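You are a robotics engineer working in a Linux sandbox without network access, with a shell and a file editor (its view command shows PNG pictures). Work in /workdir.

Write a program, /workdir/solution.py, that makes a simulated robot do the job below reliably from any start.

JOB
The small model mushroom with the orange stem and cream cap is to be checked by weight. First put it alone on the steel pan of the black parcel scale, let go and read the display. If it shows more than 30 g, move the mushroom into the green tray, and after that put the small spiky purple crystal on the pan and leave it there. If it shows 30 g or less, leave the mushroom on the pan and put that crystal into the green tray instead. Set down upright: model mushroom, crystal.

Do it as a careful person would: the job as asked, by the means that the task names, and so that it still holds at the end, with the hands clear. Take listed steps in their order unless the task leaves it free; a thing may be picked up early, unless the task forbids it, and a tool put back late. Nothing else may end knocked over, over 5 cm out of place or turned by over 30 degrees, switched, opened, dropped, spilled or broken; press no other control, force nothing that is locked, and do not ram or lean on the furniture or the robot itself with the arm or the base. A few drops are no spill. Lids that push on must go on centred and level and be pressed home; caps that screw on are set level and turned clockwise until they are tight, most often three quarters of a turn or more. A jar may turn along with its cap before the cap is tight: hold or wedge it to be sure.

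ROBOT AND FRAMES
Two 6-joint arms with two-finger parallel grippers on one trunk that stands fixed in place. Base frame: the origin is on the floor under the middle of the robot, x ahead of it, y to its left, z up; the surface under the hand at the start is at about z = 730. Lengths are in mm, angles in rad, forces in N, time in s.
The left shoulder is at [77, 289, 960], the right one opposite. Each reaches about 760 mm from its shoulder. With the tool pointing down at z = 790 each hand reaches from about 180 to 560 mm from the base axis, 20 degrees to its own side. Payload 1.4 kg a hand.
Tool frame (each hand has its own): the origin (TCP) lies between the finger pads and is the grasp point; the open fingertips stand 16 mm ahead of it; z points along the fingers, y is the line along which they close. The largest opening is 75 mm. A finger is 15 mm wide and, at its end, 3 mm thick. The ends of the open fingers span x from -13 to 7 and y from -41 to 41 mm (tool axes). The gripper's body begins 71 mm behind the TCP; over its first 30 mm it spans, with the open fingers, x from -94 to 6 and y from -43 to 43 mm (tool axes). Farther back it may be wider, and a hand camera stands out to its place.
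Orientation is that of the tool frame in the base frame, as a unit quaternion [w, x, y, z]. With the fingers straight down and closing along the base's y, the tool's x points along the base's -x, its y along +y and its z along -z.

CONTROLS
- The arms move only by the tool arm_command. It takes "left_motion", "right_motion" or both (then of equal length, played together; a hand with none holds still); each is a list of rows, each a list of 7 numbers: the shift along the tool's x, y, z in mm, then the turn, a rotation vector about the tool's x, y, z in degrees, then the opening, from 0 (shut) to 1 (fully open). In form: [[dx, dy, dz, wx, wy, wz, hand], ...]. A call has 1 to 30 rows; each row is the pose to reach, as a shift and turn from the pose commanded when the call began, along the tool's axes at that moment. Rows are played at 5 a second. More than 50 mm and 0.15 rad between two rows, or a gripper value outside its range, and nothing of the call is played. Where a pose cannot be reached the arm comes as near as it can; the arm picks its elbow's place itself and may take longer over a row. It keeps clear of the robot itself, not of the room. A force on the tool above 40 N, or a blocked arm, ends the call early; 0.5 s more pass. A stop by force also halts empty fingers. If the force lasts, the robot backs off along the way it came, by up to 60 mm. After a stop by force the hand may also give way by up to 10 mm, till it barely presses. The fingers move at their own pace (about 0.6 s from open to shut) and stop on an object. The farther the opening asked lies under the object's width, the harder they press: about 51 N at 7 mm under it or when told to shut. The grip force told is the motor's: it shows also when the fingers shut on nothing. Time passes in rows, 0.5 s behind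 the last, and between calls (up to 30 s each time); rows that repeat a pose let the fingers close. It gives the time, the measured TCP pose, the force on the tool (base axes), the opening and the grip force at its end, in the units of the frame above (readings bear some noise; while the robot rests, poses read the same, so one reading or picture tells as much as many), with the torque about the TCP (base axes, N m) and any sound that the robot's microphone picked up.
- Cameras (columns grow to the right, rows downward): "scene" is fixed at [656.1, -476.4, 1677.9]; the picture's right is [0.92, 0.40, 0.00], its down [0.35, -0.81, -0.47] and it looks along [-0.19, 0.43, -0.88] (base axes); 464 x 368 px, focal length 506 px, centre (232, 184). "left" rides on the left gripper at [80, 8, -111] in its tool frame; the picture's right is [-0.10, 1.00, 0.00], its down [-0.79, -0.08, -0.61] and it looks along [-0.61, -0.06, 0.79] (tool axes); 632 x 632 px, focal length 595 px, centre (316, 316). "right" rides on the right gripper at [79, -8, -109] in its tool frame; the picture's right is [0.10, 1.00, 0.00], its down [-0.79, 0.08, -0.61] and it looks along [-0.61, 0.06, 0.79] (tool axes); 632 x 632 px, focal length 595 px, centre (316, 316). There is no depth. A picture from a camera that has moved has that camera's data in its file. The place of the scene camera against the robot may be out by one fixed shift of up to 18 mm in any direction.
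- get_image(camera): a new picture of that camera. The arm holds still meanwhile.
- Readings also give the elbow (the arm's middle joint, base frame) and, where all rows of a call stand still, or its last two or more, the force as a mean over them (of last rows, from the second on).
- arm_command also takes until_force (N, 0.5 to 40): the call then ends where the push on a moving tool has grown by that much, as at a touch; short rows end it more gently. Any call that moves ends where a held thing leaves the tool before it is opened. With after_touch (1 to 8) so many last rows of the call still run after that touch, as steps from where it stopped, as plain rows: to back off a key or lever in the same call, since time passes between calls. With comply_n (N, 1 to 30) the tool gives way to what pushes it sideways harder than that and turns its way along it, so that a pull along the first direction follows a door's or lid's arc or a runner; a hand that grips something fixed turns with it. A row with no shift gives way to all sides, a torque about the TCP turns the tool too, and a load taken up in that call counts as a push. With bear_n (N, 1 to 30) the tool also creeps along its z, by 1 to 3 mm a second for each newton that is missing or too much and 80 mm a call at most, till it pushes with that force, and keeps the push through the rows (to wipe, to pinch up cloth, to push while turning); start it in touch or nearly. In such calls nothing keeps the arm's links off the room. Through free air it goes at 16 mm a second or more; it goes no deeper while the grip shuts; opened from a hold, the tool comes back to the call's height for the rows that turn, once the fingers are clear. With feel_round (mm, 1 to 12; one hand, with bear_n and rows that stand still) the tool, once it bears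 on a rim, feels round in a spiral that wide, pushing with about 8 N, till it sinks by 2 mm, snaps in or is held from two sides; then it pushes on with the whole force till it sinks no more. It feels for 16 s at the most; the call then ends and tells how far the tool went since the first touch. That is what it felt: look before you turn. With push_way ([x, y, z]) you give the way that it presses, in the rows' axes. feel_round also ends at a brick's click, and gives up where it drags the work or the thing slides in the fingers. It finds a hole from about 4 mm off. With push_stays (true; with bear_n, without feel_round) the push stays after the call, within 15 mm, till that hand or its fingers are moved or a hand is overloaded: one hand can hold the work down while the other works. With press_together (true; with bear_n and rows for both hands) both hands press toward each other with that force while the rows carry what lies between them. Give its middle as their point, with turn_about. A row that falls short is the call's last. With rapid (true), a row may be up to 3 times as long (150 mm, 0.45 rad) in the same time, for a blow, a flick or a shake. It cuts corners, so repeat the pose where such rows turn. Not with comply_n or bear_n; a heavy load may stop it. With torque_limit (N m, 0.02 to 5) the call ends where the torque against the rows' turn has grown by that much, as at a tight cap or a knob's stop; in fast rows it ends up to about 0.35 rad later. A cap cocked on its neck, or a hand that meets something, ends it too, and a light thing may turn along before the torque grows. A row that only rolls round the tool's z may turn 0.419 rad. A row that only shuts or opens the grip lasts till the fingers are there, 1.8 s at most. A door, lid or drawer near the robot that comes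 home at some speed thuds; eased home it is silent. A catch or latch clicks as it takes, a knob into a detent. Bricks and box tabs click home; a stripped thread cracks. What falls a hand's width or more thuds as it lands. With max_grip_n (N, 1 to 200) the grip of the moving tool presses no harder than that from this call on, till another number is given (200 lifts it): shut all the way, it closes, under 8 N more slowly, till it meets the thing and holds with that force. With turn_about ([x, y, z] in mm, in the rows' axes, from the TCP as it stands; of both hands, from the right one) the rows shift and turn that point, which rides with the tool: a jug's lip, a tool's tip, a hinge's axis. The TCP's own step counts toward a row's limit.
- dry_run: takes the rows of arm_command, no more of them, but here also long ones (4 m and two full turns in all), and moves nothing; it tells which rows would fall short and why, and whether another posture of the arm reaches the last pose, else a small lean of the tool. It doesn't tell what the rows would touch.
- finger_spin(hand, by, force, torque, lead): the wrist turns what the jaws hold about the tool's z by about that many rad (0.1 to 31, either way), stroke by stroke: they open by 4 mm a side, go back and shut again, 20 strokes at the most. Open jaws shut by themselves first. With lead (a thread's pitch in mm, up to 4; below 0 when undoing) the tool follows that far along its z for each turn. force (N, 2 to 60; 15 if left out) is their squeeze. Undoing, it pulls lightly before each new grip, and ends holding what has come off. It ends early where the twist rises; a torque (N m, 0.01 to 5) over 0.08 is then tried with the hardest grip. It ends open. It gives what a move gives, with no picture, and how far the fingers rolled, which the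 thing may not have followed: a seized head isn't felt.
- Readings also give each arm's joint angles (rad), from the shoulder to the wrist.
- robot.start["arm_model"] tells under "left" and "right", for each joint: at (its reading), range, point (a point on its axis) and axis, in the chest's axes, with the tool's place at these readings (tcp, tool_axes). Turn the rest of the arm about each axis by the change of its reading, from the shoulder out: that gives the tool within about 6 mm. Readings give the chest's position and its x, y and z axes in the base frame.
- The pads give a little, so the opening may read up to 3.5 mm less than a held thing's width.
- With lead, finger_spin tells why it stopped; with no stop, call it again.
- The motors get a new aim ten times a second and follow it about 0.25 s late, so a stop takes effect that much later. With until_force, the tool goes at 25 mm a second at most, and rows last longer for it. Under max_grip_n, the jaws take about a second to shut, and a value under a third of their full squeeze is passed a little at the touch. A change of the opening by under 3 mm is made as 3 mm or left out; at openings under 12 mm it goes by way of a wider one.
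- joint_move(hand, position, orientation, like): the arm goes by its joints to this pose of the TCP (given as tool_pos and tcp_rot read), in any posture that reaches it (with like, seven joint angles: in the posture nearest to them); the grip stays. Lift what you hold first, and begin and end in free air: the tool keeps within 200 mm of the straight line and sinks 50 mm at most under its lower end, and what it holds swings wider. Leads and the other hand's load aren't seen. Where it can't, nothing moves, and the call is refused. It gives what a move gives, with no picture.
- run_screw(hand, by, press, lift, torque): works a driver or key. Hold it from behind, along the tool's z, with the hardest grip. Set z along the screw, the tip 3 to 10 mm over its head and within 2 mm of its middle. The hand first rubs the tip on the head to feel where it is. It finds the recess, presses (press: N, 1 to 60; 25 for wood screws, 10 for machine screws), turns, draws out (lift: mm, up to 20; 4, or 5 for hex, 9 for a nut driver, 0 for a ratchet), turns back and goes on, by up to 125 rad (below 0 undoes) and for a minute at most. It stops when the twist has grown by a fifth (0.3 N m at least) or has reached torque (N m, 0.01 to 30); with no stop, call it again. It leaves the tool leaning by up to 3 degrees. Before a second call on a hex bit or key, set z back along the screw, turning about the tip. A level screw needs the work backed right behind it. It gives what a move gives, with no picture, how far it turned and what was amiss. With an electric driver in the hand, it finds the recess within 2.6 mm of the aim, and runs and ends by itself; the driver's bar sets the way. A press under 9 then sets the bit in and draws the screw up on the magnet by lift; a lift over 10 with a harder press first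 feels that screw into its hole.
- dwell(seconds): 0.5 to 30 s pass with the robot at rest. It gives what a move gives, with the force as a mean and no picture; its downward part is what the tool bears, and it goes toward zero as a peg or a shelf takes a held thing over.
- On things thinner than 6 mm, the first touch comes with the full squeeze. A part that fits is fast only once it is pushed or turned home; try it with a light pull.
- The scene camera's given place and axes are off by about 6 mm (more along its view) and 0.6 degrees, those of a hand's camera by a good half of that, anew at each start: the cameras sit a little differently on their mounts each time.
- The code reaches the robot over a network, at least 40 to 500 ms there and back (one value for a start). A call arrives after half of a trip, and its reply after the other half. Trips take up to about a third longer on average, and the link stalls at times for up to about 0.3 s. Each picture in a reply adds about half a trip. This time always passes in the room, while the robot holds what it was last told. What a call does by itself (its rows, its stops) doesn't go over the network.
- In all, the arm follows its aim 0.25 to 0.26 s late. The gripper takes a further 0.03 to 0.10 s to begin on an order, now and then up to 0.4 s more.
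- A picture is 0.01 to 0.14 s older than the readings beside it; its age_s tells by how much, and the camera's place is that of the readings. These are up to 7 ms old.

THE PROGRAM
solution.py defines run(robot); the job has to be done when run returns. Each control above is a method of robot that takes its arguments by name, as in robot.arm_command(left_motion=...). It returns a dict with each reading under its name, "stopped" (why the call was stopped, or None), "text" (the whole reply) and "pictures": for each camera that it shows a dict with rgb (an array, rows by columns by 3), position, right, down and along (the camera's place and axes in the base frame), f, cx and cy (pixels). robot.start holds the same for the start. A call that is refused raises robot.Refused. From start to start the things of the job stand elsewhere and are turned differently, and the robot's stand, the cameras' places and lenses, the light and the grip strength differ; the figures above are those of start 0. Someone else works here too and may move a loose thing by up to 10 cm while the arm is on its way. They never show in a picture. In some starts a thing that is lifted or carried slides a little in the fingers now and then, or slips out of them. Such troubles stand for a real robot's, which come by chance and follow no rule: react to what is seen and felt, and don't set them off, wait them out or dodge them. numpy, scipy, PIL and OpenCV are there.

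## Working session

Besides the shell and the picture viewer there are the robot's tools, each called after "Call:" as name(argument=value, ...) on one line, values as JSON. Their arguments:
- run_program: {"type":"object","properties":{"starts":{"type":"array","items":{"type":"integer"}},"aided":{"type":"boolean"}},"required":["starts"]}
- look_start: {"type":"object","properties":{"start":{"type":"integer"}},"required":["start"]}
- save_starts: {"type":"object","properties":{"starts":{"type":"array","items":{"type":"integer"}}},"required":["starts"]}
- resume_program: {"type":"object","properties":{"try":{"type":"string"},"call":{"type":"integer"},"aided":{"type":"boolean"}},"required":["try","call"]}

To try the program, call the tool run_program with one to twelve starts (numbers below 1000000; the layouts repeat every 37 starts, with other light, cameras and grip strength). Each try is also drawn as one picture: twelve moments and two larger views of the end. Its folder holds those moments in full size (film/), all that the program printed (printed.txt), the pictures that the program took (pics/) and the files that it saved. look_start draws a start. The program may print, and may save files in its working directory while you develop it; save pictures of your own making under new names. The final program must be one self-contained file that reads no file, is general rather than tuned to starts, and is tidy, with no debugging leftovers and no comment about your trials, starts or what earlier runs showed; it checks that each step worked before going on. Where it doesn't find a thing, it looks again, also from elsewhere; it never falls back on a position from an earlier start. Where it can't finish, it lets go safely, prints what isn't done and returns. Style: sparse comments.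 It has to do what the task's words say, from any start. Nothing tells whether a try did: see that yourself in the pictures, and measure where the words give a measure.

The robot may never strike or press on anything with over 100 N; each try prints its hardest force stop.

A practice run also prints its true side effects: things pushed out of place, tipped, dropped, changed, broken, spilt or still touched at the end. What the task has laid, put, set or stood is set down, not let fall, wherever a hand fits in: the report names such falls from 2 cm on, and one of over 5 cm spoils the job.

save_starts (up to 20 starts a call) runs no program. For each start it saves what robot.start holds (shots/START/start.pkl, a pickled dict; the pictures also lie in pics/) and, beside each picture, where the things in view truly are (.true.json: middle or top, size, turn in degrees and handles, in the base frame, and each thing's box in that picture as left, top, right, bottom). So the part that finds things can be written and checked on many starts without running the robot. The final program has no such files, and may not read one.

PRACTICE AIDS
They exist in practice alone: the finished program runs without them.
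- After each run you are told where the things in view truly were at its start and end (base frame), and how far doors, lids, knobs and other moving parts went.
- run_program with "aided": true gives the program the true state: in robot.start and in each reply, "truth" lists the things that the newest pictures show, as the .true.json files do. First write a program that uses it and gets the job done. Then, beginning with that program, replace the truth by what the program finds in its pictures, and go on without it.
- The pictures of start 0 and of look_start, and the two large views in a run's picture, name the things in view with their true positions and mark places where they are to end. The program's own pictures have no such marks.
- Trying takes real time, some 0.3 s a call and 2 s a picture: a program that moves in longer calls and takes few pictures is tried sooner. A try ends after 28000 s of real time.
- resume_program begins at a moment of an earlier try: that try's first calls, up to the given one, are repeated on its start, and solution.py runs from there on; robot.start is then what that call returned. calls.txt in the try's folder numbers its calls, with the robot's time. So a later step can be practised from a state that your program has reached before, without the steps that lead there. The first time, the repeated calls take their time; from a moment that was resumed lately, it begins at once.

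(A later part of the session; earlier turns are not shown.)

```bash
cd /workdir && wc -l src/*.py && cat src/1_base.py src/2_view.py
```

```text
  227 src/1_base.py
  431 src/2_view.py
  431 src/3_arm.py
  479 src/4_job.py
 1568 total
"""Weighs the model mushroom on the parcel scale, then sorts it and the crystal by the reading.

Places are kept in the scene camera's frame (mm), and each arm is registered to it on the scale.
A tool state is [x, y, z, heading, bank, tilt]; a positive tilt points the fingers forward.
"""

from collections import namedtuple
from contextlib import suppress
from dataclasses import dataclass
from itertools import product

import cv2
import numpy as np
from numpy.linalg import norm
from scipy import ndimage
from scipy.optimize import least_squares, minimize
from scipy.sparse.csgraph import dijkstra
from scipy.spatial.transform import Rotation

UP = np.array([0.0, 0.0, 1.0])
TABLE = 730.0
PAN = TABLE + 18
TRAY_FLOOR = TABLE + 4
TRAY_RIM = TABLE + 20
OVERHEAD = TABLE + 280
CARRY = TABLE + 42
OPEN, AJAR = 75.0, 66.0
SCALE_SIZE = (219, 169)
TRAY_SIZE = (160, 90)
PAN_SIZE = (140, 146)
PAN_MIDDLE = 18
DISPLAY_MIDDLE = -86
TARE_BUTTON = (-86, -55, PAN)
TRUNK_FRONT, TRUNK_TOP = 150, 920
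DEEP_SEAT, TIP_SEAT = np.array([-12.0, 0, -7]), np.array([-6.0, 0, 3])
LIMIT_G = 30
GRIP_N = 25
REGRIP_COST = 6
GOOD_FIT, FAIR_FIT = 1.38, 1.12


class Trouble(Exception):
    """A step did not work."""


class Turned(Trouble):
    """Seen from close by, the thing lies another way than the grip was planned for."""


# ---------------------------------------------------------------- geometry

def turn(vector):
    return cv2.Rodrigues(np.asarray(vector, float))[0]


def rotation_vector(rot):
    return Rotation.from_matrix(rot).as_rotvec()


def wrap(angles):
    return (angles + np.pi) % (2 * np.pi) - np.pi


def excess(value, limit, step):
    return (np.maximum(value - limit, 0) / step) ** 2


def clearance(aside, over):
    """Signed distance from a block, given how far a point lies beside it and over its top."""
    return np.hypot(np.maximum(aside, 0), np.maximum(over, 0)) + np.minimum(np.maximum(aside, over), 0)


def crowding(gaps, *limits):
    """Cost of the least gap; each limit is a wanted gap and the shortfall that costs 1."""
    least = gaps.min(axis=-1)
    return sum(excess(-least, -wanted, step) for wanted, step in limits)


def unit(vector):
    return vector / norm(vector)


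def level(heading):
    return np.stack([np.cos(heading), np.sin(heading), np.zeros_like(heading)], -1)


def angle(a, b):
    return np.arctan2(norm(np.cross(a, b)), a @ b)


def swing(a, b):
    """Rotation vector that turns direction a into direction b."""
    axis = np.cross(a, b)
    return axis / (norm(axis) + 1e-12) * angle(a, b)


def frames(states):
    angles = states[..., 3:].reshape(-1, 3) * [1, 1, -1]
    rot = Rotation.from_euler("ZXY", angles).as_matrix() * [-1, 1, -1]
    return rot.reshape(states.shape[:-1] + (3, 3))


def state_of(point, rot):
    return np.r_[point, Rotation.from_matrix(rot * [-1, 1, -1]).as_euler("ZXY") * [1, 1, -1]]


def moved(states, shift):
    states = np.array(states, float)
    states[..., :3] += shift
    return states


def span(a, b):
    return np.maximum(norm((a - b)[..., :3], axis=-1), 280 * norm((a - b)[..., 3:], axis=-1))


def slab(size, corner, z):
    way = level(np.radians(np.add.outer([0, 90, 180, 270], np.linspace(0.01, 89.99, 6)).ravel()))
    return np.sign(way) * (np.array([*size, 0]) / 2 - corner) + corner * way + z * UP


def lathe(profile, sides=32):
    way = level(np.linspace(0, 2 * np.pi, sides, endpoint=False))
    return np.vstack([radius * way + z * UP for radius, z in profile])


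def spheroid(radius, half_height, z):
    angles = np.linspace(np.arcsin(max(-0.995, -z / half_height)), 1.47, 15)
    return lathe(zip(radius * np.cos(angles), z + half_height * np.sin(angles)), 40)


class Place(namedtuple("Place", "x y yaw")):
    """Where a flat-bottomed thing stands."""

    def to_room(self, points):
        return np.asarray(points, float) @ turn(UP * self.yaw).T + [self.x, self.y, 0]

    def to_own(self, points):
        return (points - [self.x, self.y, 0]) @ turn(UP * self.yaw)

    def beyond(self, points, size):
        over = np.abs(self.to_own(points)[..., :2]) - np.array(size) / 2
        return clearance(over[..., 0], over[..., 1])


Pose = namedtuple("Pose", "foot axis")
Load = namedtuple("Load", "kind pose bias")


@dataclass(eq=False)
class Kind:
    """A thing's shape round its own axis, and how it is gripped."""

    name: str
    colour: str
    foot: np.ndarray
    body: list
    cap: np.ndarray
    radius: float
    height: float
    lying_slope: float
    grip: float
    opening: float
    widths: tuple
    rise: float
    slant: float

    def envelope(self, pose, spare=0.0):
        return posed(lathe([(self.radius + spare, -spare), (self.radius + spare, self.height + spare)], 8), pose)


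MUSHROOM = Kind(
    "mushroom", "orange", foot=spheroid(19.5, 5, 2), cap=spheroid(25.2, 14, 46),
    body=[lathe([(9.5, 5), (7.5, 36)]), lathe([(8, 33), (17.5, 36)])],
    radius=25, height=61, lying_slope=0.1, grip=45, opening=75, widths=(30, 58), rise=56, slant=0.2)
CRYSTAL = Kind(
    "crystal", "purple", foot=spheroid(15.6, 4.5, 3), cap=None, body=[lathe([(10, 5), (15, 22), (5, 39)])],
    radius=17, height=42, lying_slope=-0.06, grip=22, opening=54, widths=(8, 39), rise=50, slant=0.0)

SCALE_SHAPE = slab(SCALE_SIZE, 20, PAN - 0.5)
TRAY_SHAPE = np.vstack([slab(TRAY_SIZE, 11, TRAY_RIM), slab((151, 81), 11, TABLE + 6)])
RING_RADIUS, RING_WIDTH, RING_MIDDLE = 95, 50, TABLE + 103
RING_SHAPE = lathe([(RING_RADIUS, -RING_WIDTH / 2), (RING_RADIUS, RING_WIDTH / 2)])[:, [0, 2, 1]] + RING_MIDDLE * UP


def posed(shape, pose):
    return shape @ turn(swing(UP, pose.axis)).T + pose.foot


def grip_point(kind, pose):
    return pose.foot + kind.grip * pose.axis


def stands(pose):
    return angle(pose.axis, UP) < 0.6


def lying_axes(kind, count):
    return level(np.arange(count) * 2 * np.pi / count) * np.cos(kind.lying_slope) + np.sin(kind.lying_slope) * UP


def settled_axis(kind, pose):
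    """The axis of the thing standing or lying flat, unless it clearly leans on something."""
    if stands(pose):
        return UP
    flat = unit(unit(pose.axis * [1, 1, 0]) + kind.lying_slope * UP)
    return flat if angle(flat, pose.axis) < 0.25 else pose.axis


def resting(kind, point, axis):
    """The pose with this axis on a surface, at a point of it."""
    lowest = posed(np.vstack([kind.foot, *kind.body]), Pose(np.zeros(3), axis))[:, 2].min()
    return Pose(point - lowest * UP, axis)


def seated(kind, pose, states):
    """These states, shifted so that the thing lies in the middle of the pads, as deep as the surface allows."""
    seat = DEEP_SEAT if kind is MUSHROOM and stands(pose) else TIP_SEAT
    return moved(states, grip_point(kind, pose) - frames(states) @ seat - states[..., :3])


def stand_off(kind, states):
    """States above and behind these grips, with the fingers over the thing's top and all of it in view."""
    back = kind.rise * np.tan(np.clip(states[..., 5:] + kind.slant, -0.3, 0.98))
    return moved(states, kind.rise * UP - back * level(states[..., 3]))


# ---------------------------------------------------------------- pictures

def morph(mask, operation, radius):
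    kernel = cv2.getStructuringElement(cv2.MORPH_ELLIPSE, (2 * radius + 1, 2 * radius + 1))
    return cv2.morphologyEx(mask.astype(np.uint8), operation, kernel) > 0


def contours(mask, least=0):
    found = cv2.findContours(mask.astype(np.uint8), cv2.RETR_EXTERNAL, cv2.CHAIN_APPROX_NONE)[0]
    return sorted((c[:, 0] for c in found if cv2.contourArea(c) >= least), key=cv2.contourArea, reverse=True)


def hull(pixels):
    return cv2.convexHull(pixels.astype(np.float32), returnPoints=False)[:, 0]


def paint(canvas, pixels, value=1):
    corners = np.clip(pixels[hull(pixels)], -4000, 4000)
    cv2.fillConvexPoly(canvas, np.round(corners * 8).astype(np.int32), value, shift=3)
    return canvas


def outward(corners):
    sides = np.roll(corners, -1, axis=0) - corners
    return sides[:, ::-1] * [1, -1] / (norm(sides, axis=1, keepdims=True) + 1e-9)


def outside(pixels, probes):
    """Signed distance of the probes from the convex outline of the pixels."""
    corners = pixels[hull(pixels)]
    normals = outward(corners)
    return (probes @ normals.T - np.sum(normals * corners, axis=1)).max(axis=1)


def sample(image, pixels, fill=0.0):
    return cv2.remap(image.astype(np.float32), pixels.astype(np.float32), None, cv2.INTER_LINEAR, borderValue=fill)


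def unhidden(pixels):
    """How many pixels a point lies inside the part of a hand picture that open fingers leave free."""
    u, v = pixels[..., 0], pixels[..., 1]
    ahead = np.minimum(np.minimum(u, 631 - u), 225 - v)
    between = np.minimum(np.minimum(u - 190, 445 - u), 495 - v)
    return np.minimum(v, np.maximum(ahead, between))


class View:
    """A picture with its camera. Colours are taken relative to the wood of the table."""

    def __init__(self, picture, wood=None):
        self.rgb = np.ascontiguousarray(picture["rgb"], np.uint8)
        self.position = np.array(picture["position"], float)
        self.rot = Rotation.from_matrix(np.array([picture[k] for k in ("right", "down", "along")]).T).as_matrix()
        self.f = picture["f"]
        self.centre = np.array([picture["cx"], picture["cy"]]) - 0.5
        self.smooth = cv2.GaussianBlur(self.rgb.astype(np.float32), (0, 0), 0.8)
        log = np.log(self.smooth + 10)
        tan = cv2.inRange(cv2.cvtColor(self.rgb, cv2.COLOR_RGB2HSV), (13, 40, 70), (33, 160, 255)) > 0
        if wood is None or tan.mean() > 0.12:
            wood = np.median(log[tan] if tan.any() else log.reshape(-1, 3), axis=0)
        self.reference = wood
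        log -= wood
        self.light = light = log[..., 1]
        red, blue = log[..., 0] - light, log[..., 2] - light
        self.wood = (abs(red - 0.02) < 0.13) & (abs(blue + 0.08) < 0.28) & (light > -1.2)
        self.grey = (abs(red + 0.12) < 0.18) & (abs(blue - 0.39) < 0.22)
        self.white = self.grey & (blue > 0.26) & (light > -0.15)
        self.cream = (abs(red + 0.08) < 0.11) & (abs(blue - 0.22) < 0.13) & (light > 0.05)
        self.green = (red < -0.35) & (blue < 0.12) & (light > -1.5)
        self.purple = (blue > 0.6) & (red > -0.05) & (blue - red > 0.45)
        self.orange = (red > 0.36) & (blue < 0.02)

    def project(self, points):
        local = (points - self.position) @ self.rot
        return self.f * local[..., :2] / np.maximum(local[..., 2:], 5) + self.centre

    def ray(self, pixels):
        flat = (np.asarray(pixels, float) - self.centre) / self.f
        return np.concatenate([flat, np.ones_like(flat[..., :1])], axis=-1) @ self.rot.T

    def on_plane(self, pixels, z):
        rays = self.ray(pixels)
        return self.position + rays * (z - self.position[2]) / np.minimum(rays[..., 2:], -1e-3)

    def blank(self):
        return np.zeros(self.light.shape, np.uint8)

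    def table(self):
        patches = contours(morph(self.wood, cv2.MORPH_OPEN, 3), 2500)
        return paint(self.blank(), np.vstack(patches)) > 0 if patches else self.blank() > 0

    def covered(self, shapes):
        canvas = self.blank()
        for shape in shapes:
            paint(canvas, self.project(shape))
        return canvas > 0

    def footprints(self, mask, z):
        return [self.on_plane(c, z)[:, :2].astype(np.float32) for c in contours(mask, 12)]


# ---------------------------------------------------------------- finding things from above

def find_box(view, mask, size, z):
    for outline in view.footprints(mask, z):
        middle, sides, degrees = cv2.minAreaRect(outline)
        fits = np.allclose(sorted(sides, reverse=True), size, atol=13)
        if fits and cv2.contourArea(outline) > 0.88 * sides[0] * sides[1]:
            return Place(*middle, np.radians(degrees + (0 if sides[0] > sides[1] else 90)))
    return None


def find_tray(view):
    return find_box(view, morph(view.green, cv2.MORPH_CLOSE, 1), TRAY_SIZE, TRAY_RIM - 4)


def find_scale(view):
    dark = view.grey & (view.light < -0.5) & morph(view.table(), cv2.MORPH_ERODE, 2)
    dark = ndimage.binary_fill_holes(morph(dark, cv2.MORPH_CLOSE, 1))
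    place = find_box(view, morph(dark, cv2.MORPH_OPEN, 5), SCALE_SIZE, PAN)
    if place is None:
        return None
    window = slab((16, 50), 7, PAN) + [DISPLAY_MIDDLE, 0, 0]
    both = (place, place._replace(yaw=place.yaw - np.pi))
    return max(both, key=lambda p: sample(view.light, view.project(p.to_room(window))[None]).mean())


def shifted(view, shape, others, colour=None):
    """Whether table shows where the shape should be, or its colour shows well outside it."""
    inside = view.covered([shape])
    bare = view.wood & morph(inside, cv2.MORPH_ERODE, 3) & ~view.covered(others)
    around = morph(inside, cv2.MORPH_DILATE, 30) & ~morph(inside, cv2.MORPH_DILATE, 4)
    stray = 0 if colour is None else np.sum(colour & around)
    return bare.sum() + stray > 0.06 * inside.sum()


def spot(view, kind):
    """Grip points of the blobs in a picture from above that may be this thing standing, likeliest first."""
    z = TABLE + kind.grip + 3
    found = []
    if kind is CRYSTAL:
        for outline in view.footprints(morph(view.purple, cv2.MORPH_CLOSE, 1), z):
            found.append((0.7 * abs(np.log(cv2.contourArea(cv2.convexHull(outline)) / 620)), outline))
    else:
        ground = cv2.medianBlur(view.rgb[..., 2].copy(), int(view.f / 16) * 2 + 1)
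        caps = morph(view.cream & (view.smooth[..., 2] > 1.24 * ground), cv2.MORPH_OPEN, 2)
        stems = view.on_plane(np.argwhere(view.orange)[:, ::-1], z)[:, :2]
        pixel = ((view.position[2] - z) / view.f) ** 2
        for outline in view.footprints(caps, z):
            middle, sides, _ = cv2.minAreaRect(outline)
            stem = pixel * np.sum(norm(stems - middle, axis=1) < 62)
            ragged = abs(cv2.contourArea(outline) / (np.pi / 4 * sides[0] * sides[1]) - 1)
            flaw = (abs(max(sides) - 50) + abs(min(sides) - 48)) / 25
            found.append((flaw + 2 * ragged + max(0, stem - 700) / 1000, outline))
    found.sort(key=lambda item: item[0])
    return [np.r_[cv2.minAreaRect(outline)[0], z] for flaw, outline in found if flaw < 0.7]


def find_ring(views, near):
    """Place of the tall white ring, from its outline in weighted views."""
    maps, seeds = [], []
    for view, ignore, weight in views:
        white = morph(view.white & ~ignore, cv2.MORPH_OPEN, 3)
        wood = view.wood.astype(np.uint8)
        for outline in contours(white, 150)[:3]:
            paint(wood, outline, 0)
            seeds.append(view.on_plane(outline.mean(axis=0), RING_MIDDLE + 30)[:2])
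        votes = cv2.resize(np.float32(white) - wood, None, fx=0.5, fy=0.5, interpolation=cv2.INTER_AREA)
        maps.append((view, votes * weight * (2 * norm(view.position - near) / view.f) ** 2))

    def cost(x):
        shape = Place(x[0], x[1], x[2] / 100).to_room(RING_SHAPE)
        covers = (paint(np.zeros(m.shape, np.uint8), v.project(shape) / 2 - 0.25) for v, m in maps)
        return -sum(float(m[c > 0].sum()) for c, (_, m) in zip(covers, maps))

    steps = (-70, -35, 0, 35, 70)
    starts = [np.array([x + dx, y + dy, yaw]) for x, y in seeds if norm([x, y] - near[:2]) < 420
              for dx in steps for dy in steps for yaw in range(0, 314, 35)]
    fits = [minimize(cost, x, method="Nelder-Mead",
                     options={"initial_simplex": x + 25 * np.eye(4, 3), "xatol": 0.7, "fatol": 20})
            for x in sorted(starts, key=cost)[:8]]
    best = min(fits, key=lambda fit: fit.fun, default=None)
    return Place(best.x[0], best.x[1], best.x[2] / 100) if best is not None and best.fun < -600 else None


# ---------------------------------------------------------------- measuring with a hand camera

def finger_tip(view, expected):
    u, v = np.round(expected).astype(int)
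    labels, _ = ndimage.label(((view.light < -0.6) & ~view.orange)[v - 40:v + 70, u - 65:u + 65])
    finger = labels == np.bincount(labels[-1], minlength=2)[1:].argmax() + 1
    widths = finger.sum(axis=1)
    top = np.argmax(widths >= 3)
    if 3 <= top <= 80 and 13 < widths[top + 10] < 30 and 28 < widths[top + 25] < 48:
        return np.array([u - 65 + np.nonzero(finger[top + 3])[0].mean(), v - 40 + top])
    return None


def register(view, pivot, spread, scale, tray, play):
    """Fits the camera to the outlines of the scale and the tray, which may be off by about play mm.

    Each column of spread is a shift and a turn about the pivot that one unit of error gives.
    Returns the errors, their covariance and the tray's place.
    """
    position, rot = view.position, view.rot

    def border(mask):
        edge = mask & ~morph(mask, cv2.MORPH_ERODE, 1) & morph(view.wood, cv2.MORPH_DILATE, 4)
        pixels = np.argwhere(edge)[::2, ::-1].astype(float)
        return pixels[unhidden(pixels) > 2]

    def nudged(x):
        return Place(*(np.array(tray) + play * x[-3:] * [1, 1, 0.005]))

    def misses(x, edges):
        error = spread @ x[:-3]
        skew = turn(error[3:])
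        view.position, view.rot = pivot + skew @ (position - pivot) + error[:3], skew @ rot
        shapes = (scale.to_room(SCALE_SHAPE), nudged(x).to_room(TRAY_SHAPE))
        return [outside(view.project(shape), pixels) + 1.1 for shape, pixels in zip(shapes, edges)]

    def residuals(x, edges, width):
        off = np.concatenate(misses(x, edges)) / width
        return np.r_[0.5 * off / np.sqrt(1 + off ** 2), x]

    borders = [border(morph(view.grey, cv2.MORPH_OPEN, 3)), border(morph(view.green, cv2.MORPH_OPEN, 2))]
    doubtful = [unit(row) for row in spread[3:] if norm(row) > 0.025]
    fits = []
    for x in [0 * spread[0]] + [sign * row for row in doubtful for sign in (1, -1)]:
        x = np.r_[x, 0, 0, 0]
        for width in (25, 10, 4, 1.5):
            close = [pixels[abs(off) < 3 * width] for pixels, off in zip(borders, misses(x, borders))]
            fit = least_squares(residuals, x, args=(close, width), max_nfev=12)
            x = fit.x
        fits.append(([int(np.sum(abs(off) < 2)) for off in misses(x, borders)], x, fit.jac))
    hits, x, slopes = max(fits, key=lambda item: sum(item[0]) - 2 * item[1] @ item[1])
    view.position, view.rot = position, rot
    if (hits[0] if doubtful else sum(hits)) < 120 or norm(x) > 6:
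        return None
    return x[:-3], np.linalg.inv(slopes.T @ slopes)[:-3, :-3], nudged(x)


def match_blob(view, kind, outline, axis):
    """Pose with this axis whose silhouette covers the blob, and how well it does."""
    size = np.ptp(outline, axis=0).max()
    low = np.maximum(outline.min(axis=0) - 0.5 * size, 0)
    high = np.minimum(outline.max(axis=0) + 0.5 * size, view.light.shape[::-1])
    zoom = 56 / size
    blob = np.zeros(np.ceil((high - low) * zoom).astype(int)[::-1], np.uint8)
    cv2.fillPoly(blob, [np.round((outline - low) * zoom * 8).astype(np.int32)], 1, shift=3)
    middle = np.argwhere(blob).mean(axis=0)[::-1]
    aim, depth = low + middle / zoom, view.f * zoom * np.sqrt(1000 / blob.sum())
    for _ in range(4):
        pose = Pose(view.position + view.ray(aim) * depth - 14 * axis, axis)
        drawn = np.zeros_like(blob)
        parts = [(shape, 1) for shape in (kind.foot, *kind.body)]
        if kind.cap is not None and (view.position - pose.foot) @ axis > 20:
            parts.append((kind.cap, 0))
        for shape, value in parts:
            paint(drawn, (view.project(posed(shape, pose)) - low) * zoom, value)
        if drawn.sum() < 30:
            return 0.0, pose
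        aim = aim + (middle - np.argwhere(drawn).mean(axis=0)[::-1]) / zoom
        depth *= np.sqrt(drawn.sum() / blob.sum())
    return (drawn & blob).sum() / (drawn | blob).sum(), pose


def rim(view, shape, pose):
    """Points of the shape on its silhouette, their pixels and their outward normals."""
    pixels = view.project(posed(shape, pose))
    order = hull(pixels)
    normals = outward(pixels[order])
    normals += np.roll(normals, 1, axis=0)
    return shape[order], pixels[order], normals / (norm(normals, axis=1, keepdims=True) + 1e-9)


def contrast(view, pixels, normals, step):
    change = sample(view.smooth, pixels + step * normals, np.nan) - sample(view.smooth, pixels - step * normals, np.nan)
    return np.nan_to_num(norm(change, axis=-1))


def find_edges(view, shape, pose, reach, mask):
    _, pixels, normals = rim(view, shape, pose)
    steps = np.arange(-reach, reach + 0.1, 0.5)
    normals = normals[:, None]
    probes = pixels[:, None] + normals * steps[:, None]
    strength = contrast(view, probes, normals, 1) * np.exp(-0.5 * (steps / reach) ** 2)
    if mask is not None:
        strength *= (sample(mask, probes - 3 * normals) > 0.5) & (sample(mask, probes + 3.5 * normals) < 0.5)
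    clear = strength.max(axis=1) > 7
    return probes[np.arange(len(probes)), strength.argmax(axis=1)][clear]


def lean_to_cap(view, kind, pose, slack):
    """Leans the pose so that the cap's outline lies on the strongest edges."""
    points, _, normals = rim(view, kind.cap, pose)
    grid = np.linspace(-1, 1, 25) * (2 + kind.grip * slack)
    shifts = np.stack(np.meshgrid(grid, grid, 2 * grid[::3]), axis=-1).reshape(-1, 3)
    shifts = shifts @ (turn(swing(view.rot[:, 2], unit(grip_point(kind, pose) - view.position))) @ view.rot).T
    pixels = view.project(posed(points, pose) + shifts[:, None])
    score = np.sqrt(np.minimum(contrast(view, pixels, normals, 2), 50)).mean(axis=1)
    shift = shifts[np.argmax(score - 0.01 * (shifts @ pose.axis) ** 2)]
    return Pose(pose.foot + shift, pose.axis)


def support(view, shape, pose, edges, tolerance):
    """The share of the shape's outline that has an edge on it."""
    _, pixels, _ = rim(view, shape, pose)
    return np.sum(abs(outside(pixels, edges)) < tolerance) / len(pixels)


def refine(view, kind, pose, slack):
    """Fits the outlines of foot and cap, and tells how well they fit. The axis may change by about slack (rad)."""
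    mask, expected = getattr(view, kind.colour), pose.axis
    across = turn(swing(UP, expected))[:, :2]

    def pose_of(x):
        return Pose(x[:3], unit(expected + across @ x[3:]))

    def residuals(x, parts, start):
        off = np.concatenate([outside(view.project(posed(shape, pose_of(x))), edges) for shape, edges in parts])
        return np.r_[off / (1 + off ** 2) ** 0.4, x[3:] / slack * 2, (x[:3] - start) / 10]

    def fit(parts, start):
        x = np.r_[start.foot, start.axis @ across / (start.axis @ expected)]
        scales = [1, 1, 1, 0.02, 0.02]
        return pose_of(least_squares(residuals, x, args=(parts, start.foot), x_scale=scales, max_nfev=15).x)

    zoom = view.f / norm(pose.foot - view.position)
    for reach in (4, 2):
        pose = fit([(kind.foot, find_edges(view, kind.foot, pose, max(4, reach * zoom), mask))], pose)
    cap_pose = lean_to_cap(view, kind, pose, slack) if kind.cap is not None else None
    for reach in (1.5, 0.8):
        parts = [(kind.foot, find_edges(view, kind.foot, pose, max(3, reach * zoom), mask))]
        if kind.cap is not None:
            parts.append((kind.cap, find_edges(view, kind.cap, cap_pose, max(3, reach * zoom), None)))
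        pose = cap_pose = fit(parts, pose)
    shares = np.array([support(view, shape, pose, edges, 0.5 + 0.25 * zoom) for shape, edges in parts])
    return 1 / np.mean(1 / (shares + 0.01)), pose


def trimmed(view, kind, outline, pose):
    """The part of the blob near this pose, without the side shoot or what joins it from behind."""
    spare = int(min(4 * view.f / norm(pose.foot - view.position), 30))
    near = morph(view.covered(posed(shape, pose) for shape in (kind.foot, *kind.body)), cv2.MORPH_DILATE, spare)
    blob = cv2.fillPoly(view.blank(), [outline], 1) > 0
    return contours(morph(blob & near, cv2.MORPH_OPEN, spare // 4), 150)[:1]


def fit_blob(view, kind, outline, guess, slack):
    """Score and pose of the best fit to the blob with about the guessed axis."""
    def scored(part, axis):
        overlap, pose = match_blob(view, kind, part, axis)
        quality, pose = refine(view, kind, pose, slack) if overlap > 0.55 else (0.0, pose)
        return overlap + quality, pose

    fits = [scored(outline, guess.axis)]
    if fits[0][0] < GOOD_FIT and kind.cap is not None:
        fits += [scored(part, pose.axis) for pose in (guess, fits[0][1]) for part in trimmed(view, kind, outline, pose)]
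    return max(fits, key=lambda fit: fit[0])


def sightings(view, kind, expected, within, slack, other_axes):
    """Poses of all that looks like this thing within reach of the expected pose in a hand picture."""
    found = []
    least = 200 * (view.f / (norm(expected.foot - view.position) + within)) ** 2
    for outline in contours(morph(getattr(view, kind.colour), cv2.MORPH_CLOSE, 2), max(least, 150))[:8]:
        if norm(np.cross(unit(view.ray(outline.mean(axis=0))), expected.foot - view.position)) > within + 25:
            continue
        if kind.cap is None:
            outline = outline[hull(outline)]
        fits = [fit_blob(view, kind, outline, expected, slack)]
        if fits[0][0] < GOOD_FIT:
            matches = sorted((match_blob(view, kind, outline, axis) for axis in other_axes), key=lambda m: -m[0])
            others = (fit_blob(view, kind, outline, pose, 0.25) for _, pose in matches[:3])
            fits += [(score - 0.15, pose) for score, pose in others]
        score, pose = max(fits, key=lambda fit: fit[0])
        if score > FAIR_FIT:
            found.append(pose)
    return found


# ---------------------------------------------------------------- the display

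DIGITS = """
@GLYPHS@
"""
GLYPHS = [
    cv2.resize(np.float32([[".:+#".index(c) for c in row] for row in rows]), (44, 64), interpolation=cv2.INTER_CUBIC)
    for rows in zip(*(line.split() for line in DIGITS.strip().splitlines()))]


def display_face(view, scale):
    """The display window, upright and 240 by 96 pixels, or None where it is not wholly seen."""
    ahead, left = np.meshgrid(np.arange(36, -23, -0.25), np.arange(52, -52, -0.25), indexing="ij")
    points = scale.to_room(np.stack([ahead + DISPLAY_MIDDLE, left, np.full_like(left, PAN)], axis=-1))
    patch = cv2.GaussianBlur(sample(view.rgb[..., 1], view.project(points)), (0, 0), 1)
    dark, bright = np.percentile(patch, [30, 93])
    for outline in contours(patch > (dark + bright) / 2, 18000):
        corners = np.float32([outline[np.argmax(outline @ way)] for way in ((-1, -1), (1, -1), (1, 1), (-1, 1))])
        sides = norm(corners - np.roll(corners, -1, axis=0), axis=1)
        if np.allclose(sides, [243, 96, 243, 96], rtol=0.12):
            warp = cv2.getPerspectiveTransform(corners, np.float32([[0, 0], [239, 0], [239, 95], [0, 95]]))
            return cv2.warpPerspective(patch, warp, (240, 96))
    return None


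def read_face(face):
    """The grams shown. The text is centred, so its width tells the number of digits."""
    paper = cv2.blur(np.percentile(face[4:-4], 95, axis=0)[None].astype(np.float32), (31, 1))
    ink = 1 - np.float32(face) / np.maximum(paper, 1)
    columns = np.nonzero(np.sum(ink[8:-8, 6:-6] > 0.55 * np.percentile(ink, 97), axis=0) > 2)[0]
    if len(columns) == 0:
        return None
    count = int(round((np.ptp(columns) - 66) / 45))
    if not 1 <= count <= 3:
        return None
    zoom = 1.057 if count < 3 else 1.0
    grams = 0
    for i in range(count):
        middle = 120 + 44 * zoom * (i - 0.3 - count / 2)
        warp = np.float32([[zoom, 0, middle - 27.5 * zoom], [0, zoom, 43 - 36.5 * zoom]])
        cell = cv2.warpAffine(ink, warp, (56, 74), flags=cv2.WARP_INVERSE_MAP | cv2.INTER_LINEAR)
        scores = [cv2.matchTemplate(cell, glyph, cv2.TM_CCOEFF_NORMED).max() for glyph in GLYPHS]
        second, best = np.sort(scores)[-2:]
        if best < 0.8 or best - second < 0.03:
            return None
        grams = 10 * grams + int(np.argmax(scores))
    return grams
```

```bash
cd /workdir && ls runs/028_start86 runs/028_start86/pics && cat runs/028_start86/printed.txt
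```

```text
runs/028_start86:
calls.txt
film
film.png
log.txt
pics
printed.txt
solution.py

runs/028_start86/pics:
000_left.json
000_left.png
000_right.json
000_right.png
000_scene.json
000_scene.png
002_left.json
002_left.png
005_right.json
005_right.png
006_scene.json
006_scene.png
009_scene.json
009_scene.png
on.py", line 1282, in prepare
    scene = self.survey()
  File "solution.py", line 1611, in g
    try: r = f(*a, **k)
             ~^^^^^^^^^
  File "solution.py", line 1218, in survey
    if room.tray is None or shifted(view, room.tray.to_room(TRAY_SHAPE), room.shapes(15)[2:], view.green):
                                                                         ~~~~~~~~~~~^^^^
  File "solution.py", line 688, in shapes
    return [self.scale.to_room(SCALE_SHAPE), self.tray.to_room(TRAY_SHAPE)] + things
            ^^^^^^^^^^^^^^^^^^
AttributeError: 'NoneType' object has no attribute 'to_room'
```

```bash
cd /workdir && cat src/3_arm.py
```

```text
# ---------------------------------------------------------------- the room

class Room:
    """Where things stand, and what it costs to come near them."""

    CELL = 4
    GRID = np.moveaxis(np.mgrid[150:1000:CELL, -700:500:CELL, TABLE + 20:TABLE + 21], 0, -1)[:, :, 0]

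    def __init__(self):
        self.scale = self.tray = self.ring = None
        self.poses = {}
        self.layers = []
        self.inland = None
        self.unknown_below = TABLE + 210

    def shapes(self, spare):
        things = [kind.envelope(pose, spare) for kind, pose in self.poses.items()]
        return [self.scale.to_room(SCALE_SHAPE), self.tray.to_room(TRAY_SHAPE)] + things

    def map_clutter(self, views):
        """Maps the other things on the table; each cell is judged by the first view that shows it."""
        taken = np.zeros(self.GRID.shape[:2], bool)
        for view in reversed(views):
            bulk = view.blank()
            cv2.fillPoly(bulk, contours(view.grey, (70 * view.f / (view.position[2] - TABLE)) ** 2), 1)
            hidden = morph(view.covered(self.shapes(6)) | (bulk > 0) | ~view.table(), cv2.MORPH_DILATE, 3)
            pixels = view.project(self.GRID)
            shown = sample(~hidden, pixels) > 0.5
            taken[shown] = sample(morph(~view.wood & ~hidden, cv2.MORPH_OPEN, 1), pixels)[shown] > 0.5
        taken = morph(taken, cv2.MORPH_OPEN, 1)
        bulky = morph(morph(taken, cv2.MORPH_CLOSE, 2), cv2.MORPH_OPEN, 7)
        self.layers = [(self.CELL * ndimage.distance_transform_edt(~cells), TABLE + height)
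                       for cells, height in ((taken, 42), (bulky, 90)) if cells.any()]
        self.inland = morph(sample(views[0].table(), views[0].project(self.GRID)) > 0.5, cv2.MORPH_ERODE, 15)

    def free_points(self, kind):
        """Points of the table where the thing may be left for a moment."""
        points = self.GRID[::8, ::8][self.inland[::8, ::8]] * [1, 1, 0] + TABLE * UP
        points = points[self.risk((points + 45 * UP)[:, None], 38, kind) < 0.3]
        return points[(self.scale.beyond(points, SCALE_SIZE) > 50) & (self.tray.beyond(points, TRAY_SIZE) > 50)]

    def surface(self, point):
        if self.scale.beyond(point, SCALE_SIZE) < 0:
            return PAN
        return TRAY_FLOOR if self.tray.beyond(point, TRAY_SIZE) < 0 else TABLE

    def under(self, point):
        return np.r_[point[:2], self.surface(point)]

    def ground(self, kind):
        """Takes a small error out of the thing's height."""
        foot, axis = self.poses[kind]
        pose = resting(kind, self.under(foot), axis)
        if norm(pose.foot - foot) < 9:
            self.poses[kind] = pose

    def hover(self, point):
        """How far a thing is held over this point after lifting it and before setting it down."""
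        return UP * (38 if self.surface(point) == TRAY_FLOOR else 26)

    def stands_on(self, kind, goal):
        pose = self.poses[kind]
        if goal == "pan":
            return stands(pose) and self.scale.beyond(pose.foot - PAN_MIDDLE * level(self.scale.yaw), PAN_SIZE) < -22
        return stands(pose) and self.tray.beyond(pose.foot, TRAY_SIZE) < -8

    def spots(self, goal):
        """Points to set a thing down on, each with a cost."""
        if goal == "pan":
            return [(self.scale.to_room([PAN_MIDDLE + x, y, PAN]), np.hypot(x, y) / 50)
                    for x, y in product((-25, 0, 25), repeat=2)]
        return [(self.tray.to_room([x, 0, TRAY_FLOOR]), (x / 25) ** 2) for x in (-40, -30, -15, 0, 15, 30, 40)]

    def risk(self, centres, radii, skip=None):
        """Cost of a body of spheres being here; skip is the thing being handled."""
        def block(aside, top, *limits):
            return crowding(clearance(aside, z - top) - radii, *limits)

        z = centres[..., 2]
        risk = crowding(z - self.unknown_below - radii, (7, 4), (2, 1.2))
        risk += block(self.scale.beyond(centres, SCALE_SIZE), PAN, (9, 4), (2, 1.2))
        risk += block(norm((centres - self.scale.to_room(TARE_BUTTON))[..., :2], axis=-1) - 14, PAN + 12, (14, 6))
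        risk += block(abs(self.tray.beyond(centres, TRAY_SIZE) + 2) - 2, TRAY_RIM, (12, 6), (2, 1.2))
        cells = np.moveaxis((centres - self.GRID[0, 0])[..., :2] / self.CELL, -1, 0)
        for distances, top in self.layers:
            risk += block(ndimage.map_coordinates(distances, cells, order=1, mode="nearest"), top, (18, 9))
        for kind, pose in self.poses.items():
            if kind is not skip:
                middle = pose.foot + pose.axis * kind.height / 2
                aside = norm((centres - middle)[..., :2], axis=-1) - kind.radius * (1 if stands(pose) else 1.5)
                risk += block(aside, middle[2] + kind.height / 2, (24, 6))
        if self.ring is not None:
            own = self.ring.to_own(centres)
            radial = np.hypot(own[..., 0], np.maximum(z - RING_MIDDLE, 0)) - RING_RADIUS
            risk += crowding(clearance(abs(own[..., 1]) - RING_WIDTH / 2 - 3, radial) - radii, (35, 12), (14, 4))
        return risk


# ---------------------------------------------------------------- the arms

class Chain:
    """Closed-form kinematics; joints: yaw, shoulder, elbow, pitch, swing, roll."""

    USED = [0, 1, 3, 4, 5, 6]

    def __init__(self, model, chest):
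        points = np.array(model["point"])[self.USED] + chest
        axes = np.array(model["axis"])[self.USED]
        tcp = np.array(model["tcp"]) + chest
        rot = Rotation.from_matrix(np.array(model["tool_axes"]).T).as_matrix()
        wrist = points[4] - axes[4] * ((points[4] - points[3]) @ axes[4])
        self.base = np.r_[points[0, :2], points[1, 2]]
        self.offset = norm(points[1] - self.base)
        self.lengths = norm(np.diff([*points[1:4], wrist], axis=0), axis=1)
        self.tool = (tcp - wrist) @ rot
        q = self.solve(tcp, rot)
        side = level(q[0] + np.pi / 2)
        sign = np.sign(np.sum(axes * [UP, -side, side, side, np.cross(wrist - points[3], side), rot[:, 2]], axis=1))
        travel = (np.array(model["range"]) - np.array(model["at"])[:, None])[self.USED]
        self.low, self.high = np.sort(q[:, None] + sign[:, None] * travel).T

    def solve(self, point, rot):
        """Joint angles for tool poses; the elbow's is negative where a pose is out of reach."""
        upper, fore, neck = self.lengths
        wrist = point - rot @ self.tool - self.base
        yaw = np.arctan2(wrist[..., 1], wrist[..., 0])
        out, along = level(yaw), rot[..., 2]
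        sideways = np.arcsin(np.clip(np.sum(along * level(yaw + np.pi / 2), -1), -1, 1))
        dip = np.arctan2(np.sum(along * out, -1), -along[..., 2]) - np.pi / 2
        r = np.sum(wrist * out, -1) - self.offset - neck * np.cos(dip)
        h = wrist[..., 2] - neck * np.sin(dip)
        c = (r ** 2 + h ** 2 - upper ** 2 - fore ** 2) / (2 * upper * fore)
        elbow = np.arccos(np.clip(c, -1, 1)) - np.arccosh(np.maximum(c, 1))
        shoulder = np.arctan2(h, r) + np.arctan2(fore * np.sin(elbow), upper + fore * np.cos(elbow))
        back = np.sin(dip)[..., None] * out - np.cos(dip)[..., None] * UP
        roll = np.arctan2(-np.sum(rot[..., 1] * back, -1), np.sum(rot[..., 0] * back, -1))
        return np.stack([yaw, shoulder, elbow, shoulder - elbow - dip, sideways, roll], -1)

    def links(self, q):
        """Places of the elbow and the two wrist joints."""
        slopes = np.cumsum(q[..., 1:4] * [1, -1, -1], -1)[..., None]
        out = level(q[..., :1])
        steps = (np.cos(slopes) * out + np.sin(slopes) * UP) * self.lengths[:, None]
        return self.base + self.offset * out + np.cumsum(steps, -2)

    def pose(self, q):
        turns = [q[0], np.pi / 2 - q[1] + q[2] + q[3], -q[4]]
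        rot = Rotation.from_euler("ZYX", turns).as_matrix() @ turn(q[5] * UP)
        return self.links(q)[2] + rot @ self.tool, rot


class Arm:
    """One arm with its gripper and camera. States are in the room's frame, readings in the robot's."""

    # Errors of the readings: an offset of each joint and a shift of the whole arm.
    FIRST_DOUBT = np.diag([0.025, 0.025, 0.025, 0.06, 0.04, 0.05, 20, 14, 8]) ** 2
    FRESH_DOUBT = np.diag([0.002, 0.003, 0.003, 0.006, 0.005, 0.005, 2, 2, 2]) ** 2
    TIPS = np.array([[5.5, -39.3, 15.4], [5.5, 39.3, 15.4]])
    FRICTION_LAG = np.array([3, 11, 8, 5, 6, 5]) / 1000
    # The hand as spheres in the tool's frame: x, y, z, radius.
    BODY = [[x, y, -86, 23] for x in (-12, -44, -76) for y in (-32, 0, 32)] + [[-44, 0, -125, 44], [-50, 0, -186, 66]]
    BRACKET = [[50, 0, -125, 15], [20, 0, -130, 15]]
    FINGER = np.array([[2.5, 2, 13, 3], [-10, 2, 13, 3], [-4, 2, 5, 7], [-5, 3, -8, 9],
                       [-8, 5, -29, 14], [-5, 14, -56, 14], [-30, 9, -58, 18]])

    def __init__(self, robot, side, room):
        self.robot, self.side, self.room = robot, side, room
        self.chain = Chain(robot.start["arm_model"][side], np.array(robot.start["chest position"]))
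        self.errors, self.doubt = np.zeros(9), self.FIRST_DOUBT
        self.opening = OPEN
        self.load = None
        self.failed_grips = []
        self.lags = np.array([self.FRICTION_LAG] * 2)
        self.take_readings(robot.start)
        self.reset_aim()
        self.view = View(robot.start["pictures"][side])
        self.eye, self.eye_rot = (self.view.position - self.point) @ self.rot, self.rot.T @ self.view.rot
        self.tips, self.tips_seen = {}, []
        self.note_tips()
        outward_heading = np.sign(self.chain.base[1]) * 0.75
        self.home = np.r_[(self.chain.base + 290 * level(outward_heading))[:2], OVERHEAD, outward_heading, 0, 0.35]

    def take_readings(self, reply):
        self.point = np.array(reply[f"{self.side}_tool_pos"], float)
        self.rot = Rotation.from_quat(np.roll(reply[f"{self.side}_tcp_rot"], -1)).as_matrix()
        self.width = reply[f"{self.side}_grip_width"]

    def reset_aim(self):
        self.aim = (self.point, self.rot)
        self.way = np.zeros(6)

    def true_pose(self, errors):
        point, rot = self.chain.pose(self.chain.solve(self.point, self.rot) + errors[:6])
        return point + errors[6:], rot

    @property
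    def state(self):
        return state_of(*self.true_pose(self.errors))

    def to_tool(self, pose):
        point, rot = self.true_pose(self.errors)
        return Pose((pose.foot - point) @ rot, pose.axis @ rot)

    def to_room(self, pose):
        point, rot = self.true_pose(self.errors)
        return Pose(point + rot @ pose.foot, rot @ pose.axis)

    def joints(self, states):
        return self.chain.solve(states[..., :3] - self.errors[6:], frames(states)) - self.errors[:6]

    def bearing(self, point):
        return np.arctan2(*(point - self.chain.base)[1::-1])

    # Moving

    def command(self, aims, **options):
        for first in range(0, len(aims), 30):
            point, rot = self.aim
            batch = aims[first:first + 30]
            rows = [np.r_[(p - point) @ rot, np.degrees(rotation_vector(rot.T @ r)), self.opening / OPEN].tolist()
                    for p, r in batch]
            try:
                reply = self.robot.arm_command(**{f"{self.side}_motion": rows}, **options)
            except self.robot.Refused as refusal:
                raise Trouble(f"a move of the {self.side} arm was refused: {refusal}") from None
            self.aim = batch[-1]
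            self.take_readings(reply)
            if reply["stopped"] or "out of reach" in reply["text"] or norm(self.aim[0] - self.point) > 45:
                self.reset_aim()
                raise Trouble(f"the {self.side} arm stopped: {reply['stopped'] or 'it fell short'}")

    def follow(self, waypoints, pace):
        """Moves through the states at pace mm a row, leading each joint by the lag that friction gives it."""
        path = [self.state]
        for goal in waypoints:
            path += list(np.linspace(path[-1], goal, int(span(path[-1], goal) / pace) + 2)[1:])
        start, *targets = self.joints(np.array(path))
        reached, aimed, aims = start, self.chain.solve(*self.aim), [self.aim]
        lead = aimed - start
        for target in targets:
            step = target - reached
            moving = abs(step) > 0.0012
            way = np.where(moving, np.sign(step), self.way)
            lead = np.where(way == self.way, lead, 0.85 * way * np.where(way > 0, *self.lags))
            lead += (0.85 * way * self.FRICTION_LAG - lead) * min(1, 2 * abs(step).max())
            (p0, r0), (p1, r1) = aims[-1], self.chain.pose(target + lead)
            parts = int(max(norm(p1 - p0) / 46, norm(rotation_vector(r0.T @ r1)) / 0.14)) + 1
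            aims += [self.chain.pose(q) for q in np.linspace(aimed, target + lead, parts + 1)[1:]]
            reached, aimed, self.way = np.where(moving, target, reached), target + lead, way
        self.command(aims[1:])
        end = self.joints(self.state)
        lag = np.clip(self.way * (aimed - end), 0, 2.5 * self.FRICTION_LAG)
        for lags, way in zip(self.lags, (1, -1)):
            np.copyto(lags, lag, where=(self.way == way) & (way * (end - start) > 0.002))

    def settle(self, goal, tolerance):
        for _ in range(4):
            bears_on_something = self.point[2] - self.aim[0][2] > 11 and goal[2] < self.state[2]
            if span(self.state, goal) < tolerance or bears_on_something:
                break
            self.follow([goal], 12)

    def nudge(self, shift):
        self.command([(self.aim[0] + shift, self.aim[1])])

    def grip(self, opening):
        self.opening = opening
        self.command([self.aim] * 3, max_grip_n=GRIP_N)

    def close(self):
        # A thing that settles between the closing fingers can end the call early.
        try:
            self.grip(0)
        except Trouble:
            self.grip(0)

    def still_holds(self):
        self.close()
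        return self.width > self.load.kind.widths[0]

    def touch_down(self, lowest):
        """Lowers the hand toward the lowest point until it stops following, then takes the pressure off."""
        # A pressed wrist gives way outward, so each step draws in a little.
        step = -3 * UP - level(self.bearing(lowest))
        stalled = 0.0
        while stalled < 6.5:
            point = self.state[:3]
            if point[2] < lowest[2]:
                raise Trouble("nothing was felt under the load")
            self.nudge(step + np.clip(0.5 * (lowest - point), -2, 2) * [1, 1, 0])
            sunk = point[2] - self.state[2]
            stalled = stalled + 3 - max(sunk, 0) if sunk < 2 else 0.0
        self.nudge(stalled * UP)

    # Planning

    def spheres(self, states, links, opening):
        """Centres and radii of spheres that stand for the camera, the hand, its load and the forearm."""
        finger = self.FINGER + [0, opening / 2, 0, 0]
        camera = self.eye - 10 * self.eye_rot[:, 2]
        spheres = [[*camera, 27], self.BRACKET, self.BODY, finger, finger * [1, -1, 1, 1]]
        if self.load is not None:
            spheres.append(np.insert(self.load.kind.envelope(self.load.pose, -7), 3, 7, axis=1))
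        spheres = np.vstack(spheres)
        hand = states[..., None, :3] + spheres[:, :3] @ np.swapaxes(frames(states), -1, -2)
        forearm = np.linspace(links[..., 0, :], links[..., 1, :], 5, axis=-2) + self.errors[6:]
        return np.concatenate([hand, forearm], -2), np.r_[spheres[:, 3], [48] * 5]

    def hides(self, view, point):
        centres, radii = self.spheres(self.state, self.chain.links(self.joints(self.state)), self.width)
        return np.any(norm(np.cross(centres - point, unit(view.position - point)), axis=1) < radii + 5)

    def cost(self, states, skip=None, opening=None):
        """How near these states come to the joints' limits, the robot itself and the things in the room."""
        q = self.joints(states)
        links = self.chain.links(q)
        centres, radii = self.spheres(states, links, opening or self.width)
        risk = self.room.risk(centres, radii, skip if self.load is None else self.load.kind)
        upper_arm = np.linspace(self.chain.base, links[..., 0, :], 6, axis=-2) + self.errors[6:]
        risk += crowding(norm(upper_arm - centres[..., :1, :], axis=-1), (100, 7))
        x, _, z = np.moveaxis(centres - self.errors[6:], -1, 0)
        risk += crowding(clearance(x - TRUNK_FRONT, z - TRUNK_TOP) - radii, (22, 3))
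        risk += crowding(np.minimum(q - self.chain.low, self.chain.high - q), (0.2, 0.04))
        return risk + crowding(q[..., 2:3], (0.8, 0.3), (0.3, 0.05)) + 0.2 * np.sum(q[..., 4:] ** 2, axis=-1)

    def route(self, goal):
        """Two states on the way to the goal that keep the path clear and a load low."""
        start, rng = self.state, np.random.default_rng(0)

        def judge(vias):
            corners = np.concatenate([[[start]] * len(vias), vias, [[goal]] * len(vias)], axis=1)
            states = np.linspace(corners[:, :-1], corners[:, 1:], 16, axis=2)
            costs = self.cost(states)
            height = 0
            if self.load is not None:
                height = excess(states[..., 2] + frames(states)[..., 2, :] @ self.load.pose.foot, CARRY, 20)
            lengths = span(corners[:, :-1], corners[:, 1:])
            return np.sum((1 + 2.5 * costs + height).mean(axis=2) * lengths, axis=1), costs

        straight = np.linspace(start, goal, 4)[1:3]
        vias = [straight] + [moved([start, goal], rise * UP) for rise in (30, 70, 140)]
        vias = np.array(vias + [moved([start, goal], np.outer(OVERHEAD - np.array([start[2], goal[2]]), UP))])
        for spread in (90, 70, 50, 30, 20, 10):
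            scatter = spread * np.array([1, 1, 0.5, 0.005, 0, 0.001]) * rng.normal(size=(50, 2, 6))
            vias = np.concatenate([vias, vias[rng.integers(len(vias), size=50)] + scatter])
            vias = vias[np.argsort(judge(vias)[0])[:5]]
        costs = judge(vias[:1])[1].ravel()
        if costs.max() > max(costs[0], costs[-1]) + 12:
            raise Trouble(f"the {self.side} arm has no clear way")
        return [*vias[0], goal]

    def travel(self, goal):
        if span(self.state, goal) > 10:
            self.follow(self.route(goal), 36 if self.load is None else 20)

    def viewpoints(self, points, distance, elevation):
        """States from which the camera sees the points; the best come first and differ from each other."""
        middle = points.mean(axis=0)
        headings, tilts = np.arange(-1.2, 1.3, 0.3), np.arange(-0.3, 0.7, 0.15)
        stretches, rows = (0.85, 1, 1.2, 1.5, 1.9), (-0.38, -0.27, -0.1, 0.08)
        heading, tilt, stretch, row = np.array(list(product(headings, tilts, stretches, rows))).T
        states = np.zeros((len(tilt), 6))
        states[:, 3], states[:, 5] = self.bearing(middle) + heading, tilt
        rot = frames(states)
        sight = np.einsum("nij,nj->ni", rot @ self.eye_rot, np.c_[0 * row, np.sin(row), np.cos(row)])
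        eyes = middle - distance * stretch[:, None] * sight
        states[:, :3] = eyes - rot @ self.eye
        local = (points - eyes[:, None]) @ rot @ self.eye_rot
        pixels = self.view.f * local[..., :2] / np.maximum(local[..., 2:], 5) + self.view.centre
        hidden = np.clip((35 - unhidden(pixels)) / 60, 0, 1).mean(axis=1)
        costs = self.cost(states)
        flaws = 14 * hidden + 3 * abs(stretch - 1) + ((np.arcsin(-sight[:, 2]) - elevation) / 0.2) ** 2
        chosen = []
        for i in np.argsort(3 * costs + flaws):
            if len(chosen) < 4 and costs[i] < 3 and all(span(states[i], other) > 90 for other in chosen):
                chosen.append(states[i])
        return chosen

    # Seeing

    def note_tips(self):
        """Keeps the pixel of each open fingertip once two pictures agree on it."""
        for i, expected in enumerate(self.view.project(self.TIPS @ self.rot.T + self.point)):
            pixel = finger_tip(self.view, expected) if i not in self.tips and self.width > OPEN - 1.5 else None
            if pixel is not None:
                if any(norm(pixel - other) < 2.5 for other in self.tips_seen):
                    self.tips[i] = pixel
                self.tips_seen.append(pixel)

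    def true_eye(self):
        """Where the camera sits on the hand, judged by the fingertips."""
        if len(self.tips) < 2:
            return self.eye
        rays = self.view.ray([self.tips[0], self.tips[1]]) @ self.view.rot @ self.eye_rot.T
        depths = np.linalg.lstsq((rays * [[1], [-1]]).T, self.TIPS[0] - self.TIPS[1], rcond=None)[0]
        eye = (self.TIPS - rays * depths[:, None]).mean(axis=0)
        return eye if norm(eye - self.eye) < 13 else self.eye

    def look(self):
        self.view = View(self.robot.get_image(camera=self.side)["pictures"][self.side], self.view.reference)
        self.rot = self.view.rot @ self.eye_rot.T
        self.point = self.view.position - self.rot @ self.eye
        self.note_tips()
        return self.placed_view()

    def placed_view(self):
        eye, (point, rot) = self.true_eye(), self.true_pose(self.errors)
        self.view.position, self.view.rot = point + rot @ eye, rot @ self.eye_rot
        return self.view

    def sensitivity(self):
        """The tool's shift and turn for each of the errors."""
        point, rot = self.true_pose(self.errors)
        poses = [self.true_pose(self.errors + step) for step in 1e-4 * np.eye(9)]
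        return 1e4 * np.array([np.r_[p - point, rotation_vector(r @ rot.T)] for p, r in poses]).T

    def align(self, play=0):
        """Improves the errors from the scale and the tray in the last picture; tells whether they showed."""
        room, root = self.room, np.linalg.cholesky(self.doubt + self.FRESH_DOUBT)
        fit = register(self.view, self.state[:3], self.sensitivity() @ root, room.scale, room.tray, play)
        if fit is not None:
            self.errors, self.doubt, room.tray = self.errors + root @ fit[0], root @ fit[1] @ root.T, fit[2]
            self.placed_view()
        return fit is not None

    def correct_height(self, rise):
        slope, doubt = self.sensitivity()[2], self.doubt + self.FRESH_DOUBT
        gain = doubt @ slope / (slope @ doubt @ slope + 3)
        self.errors, self.doubt = self.errors + gain * rise, doubt - np.outer(gain, slope @ doubt)
```

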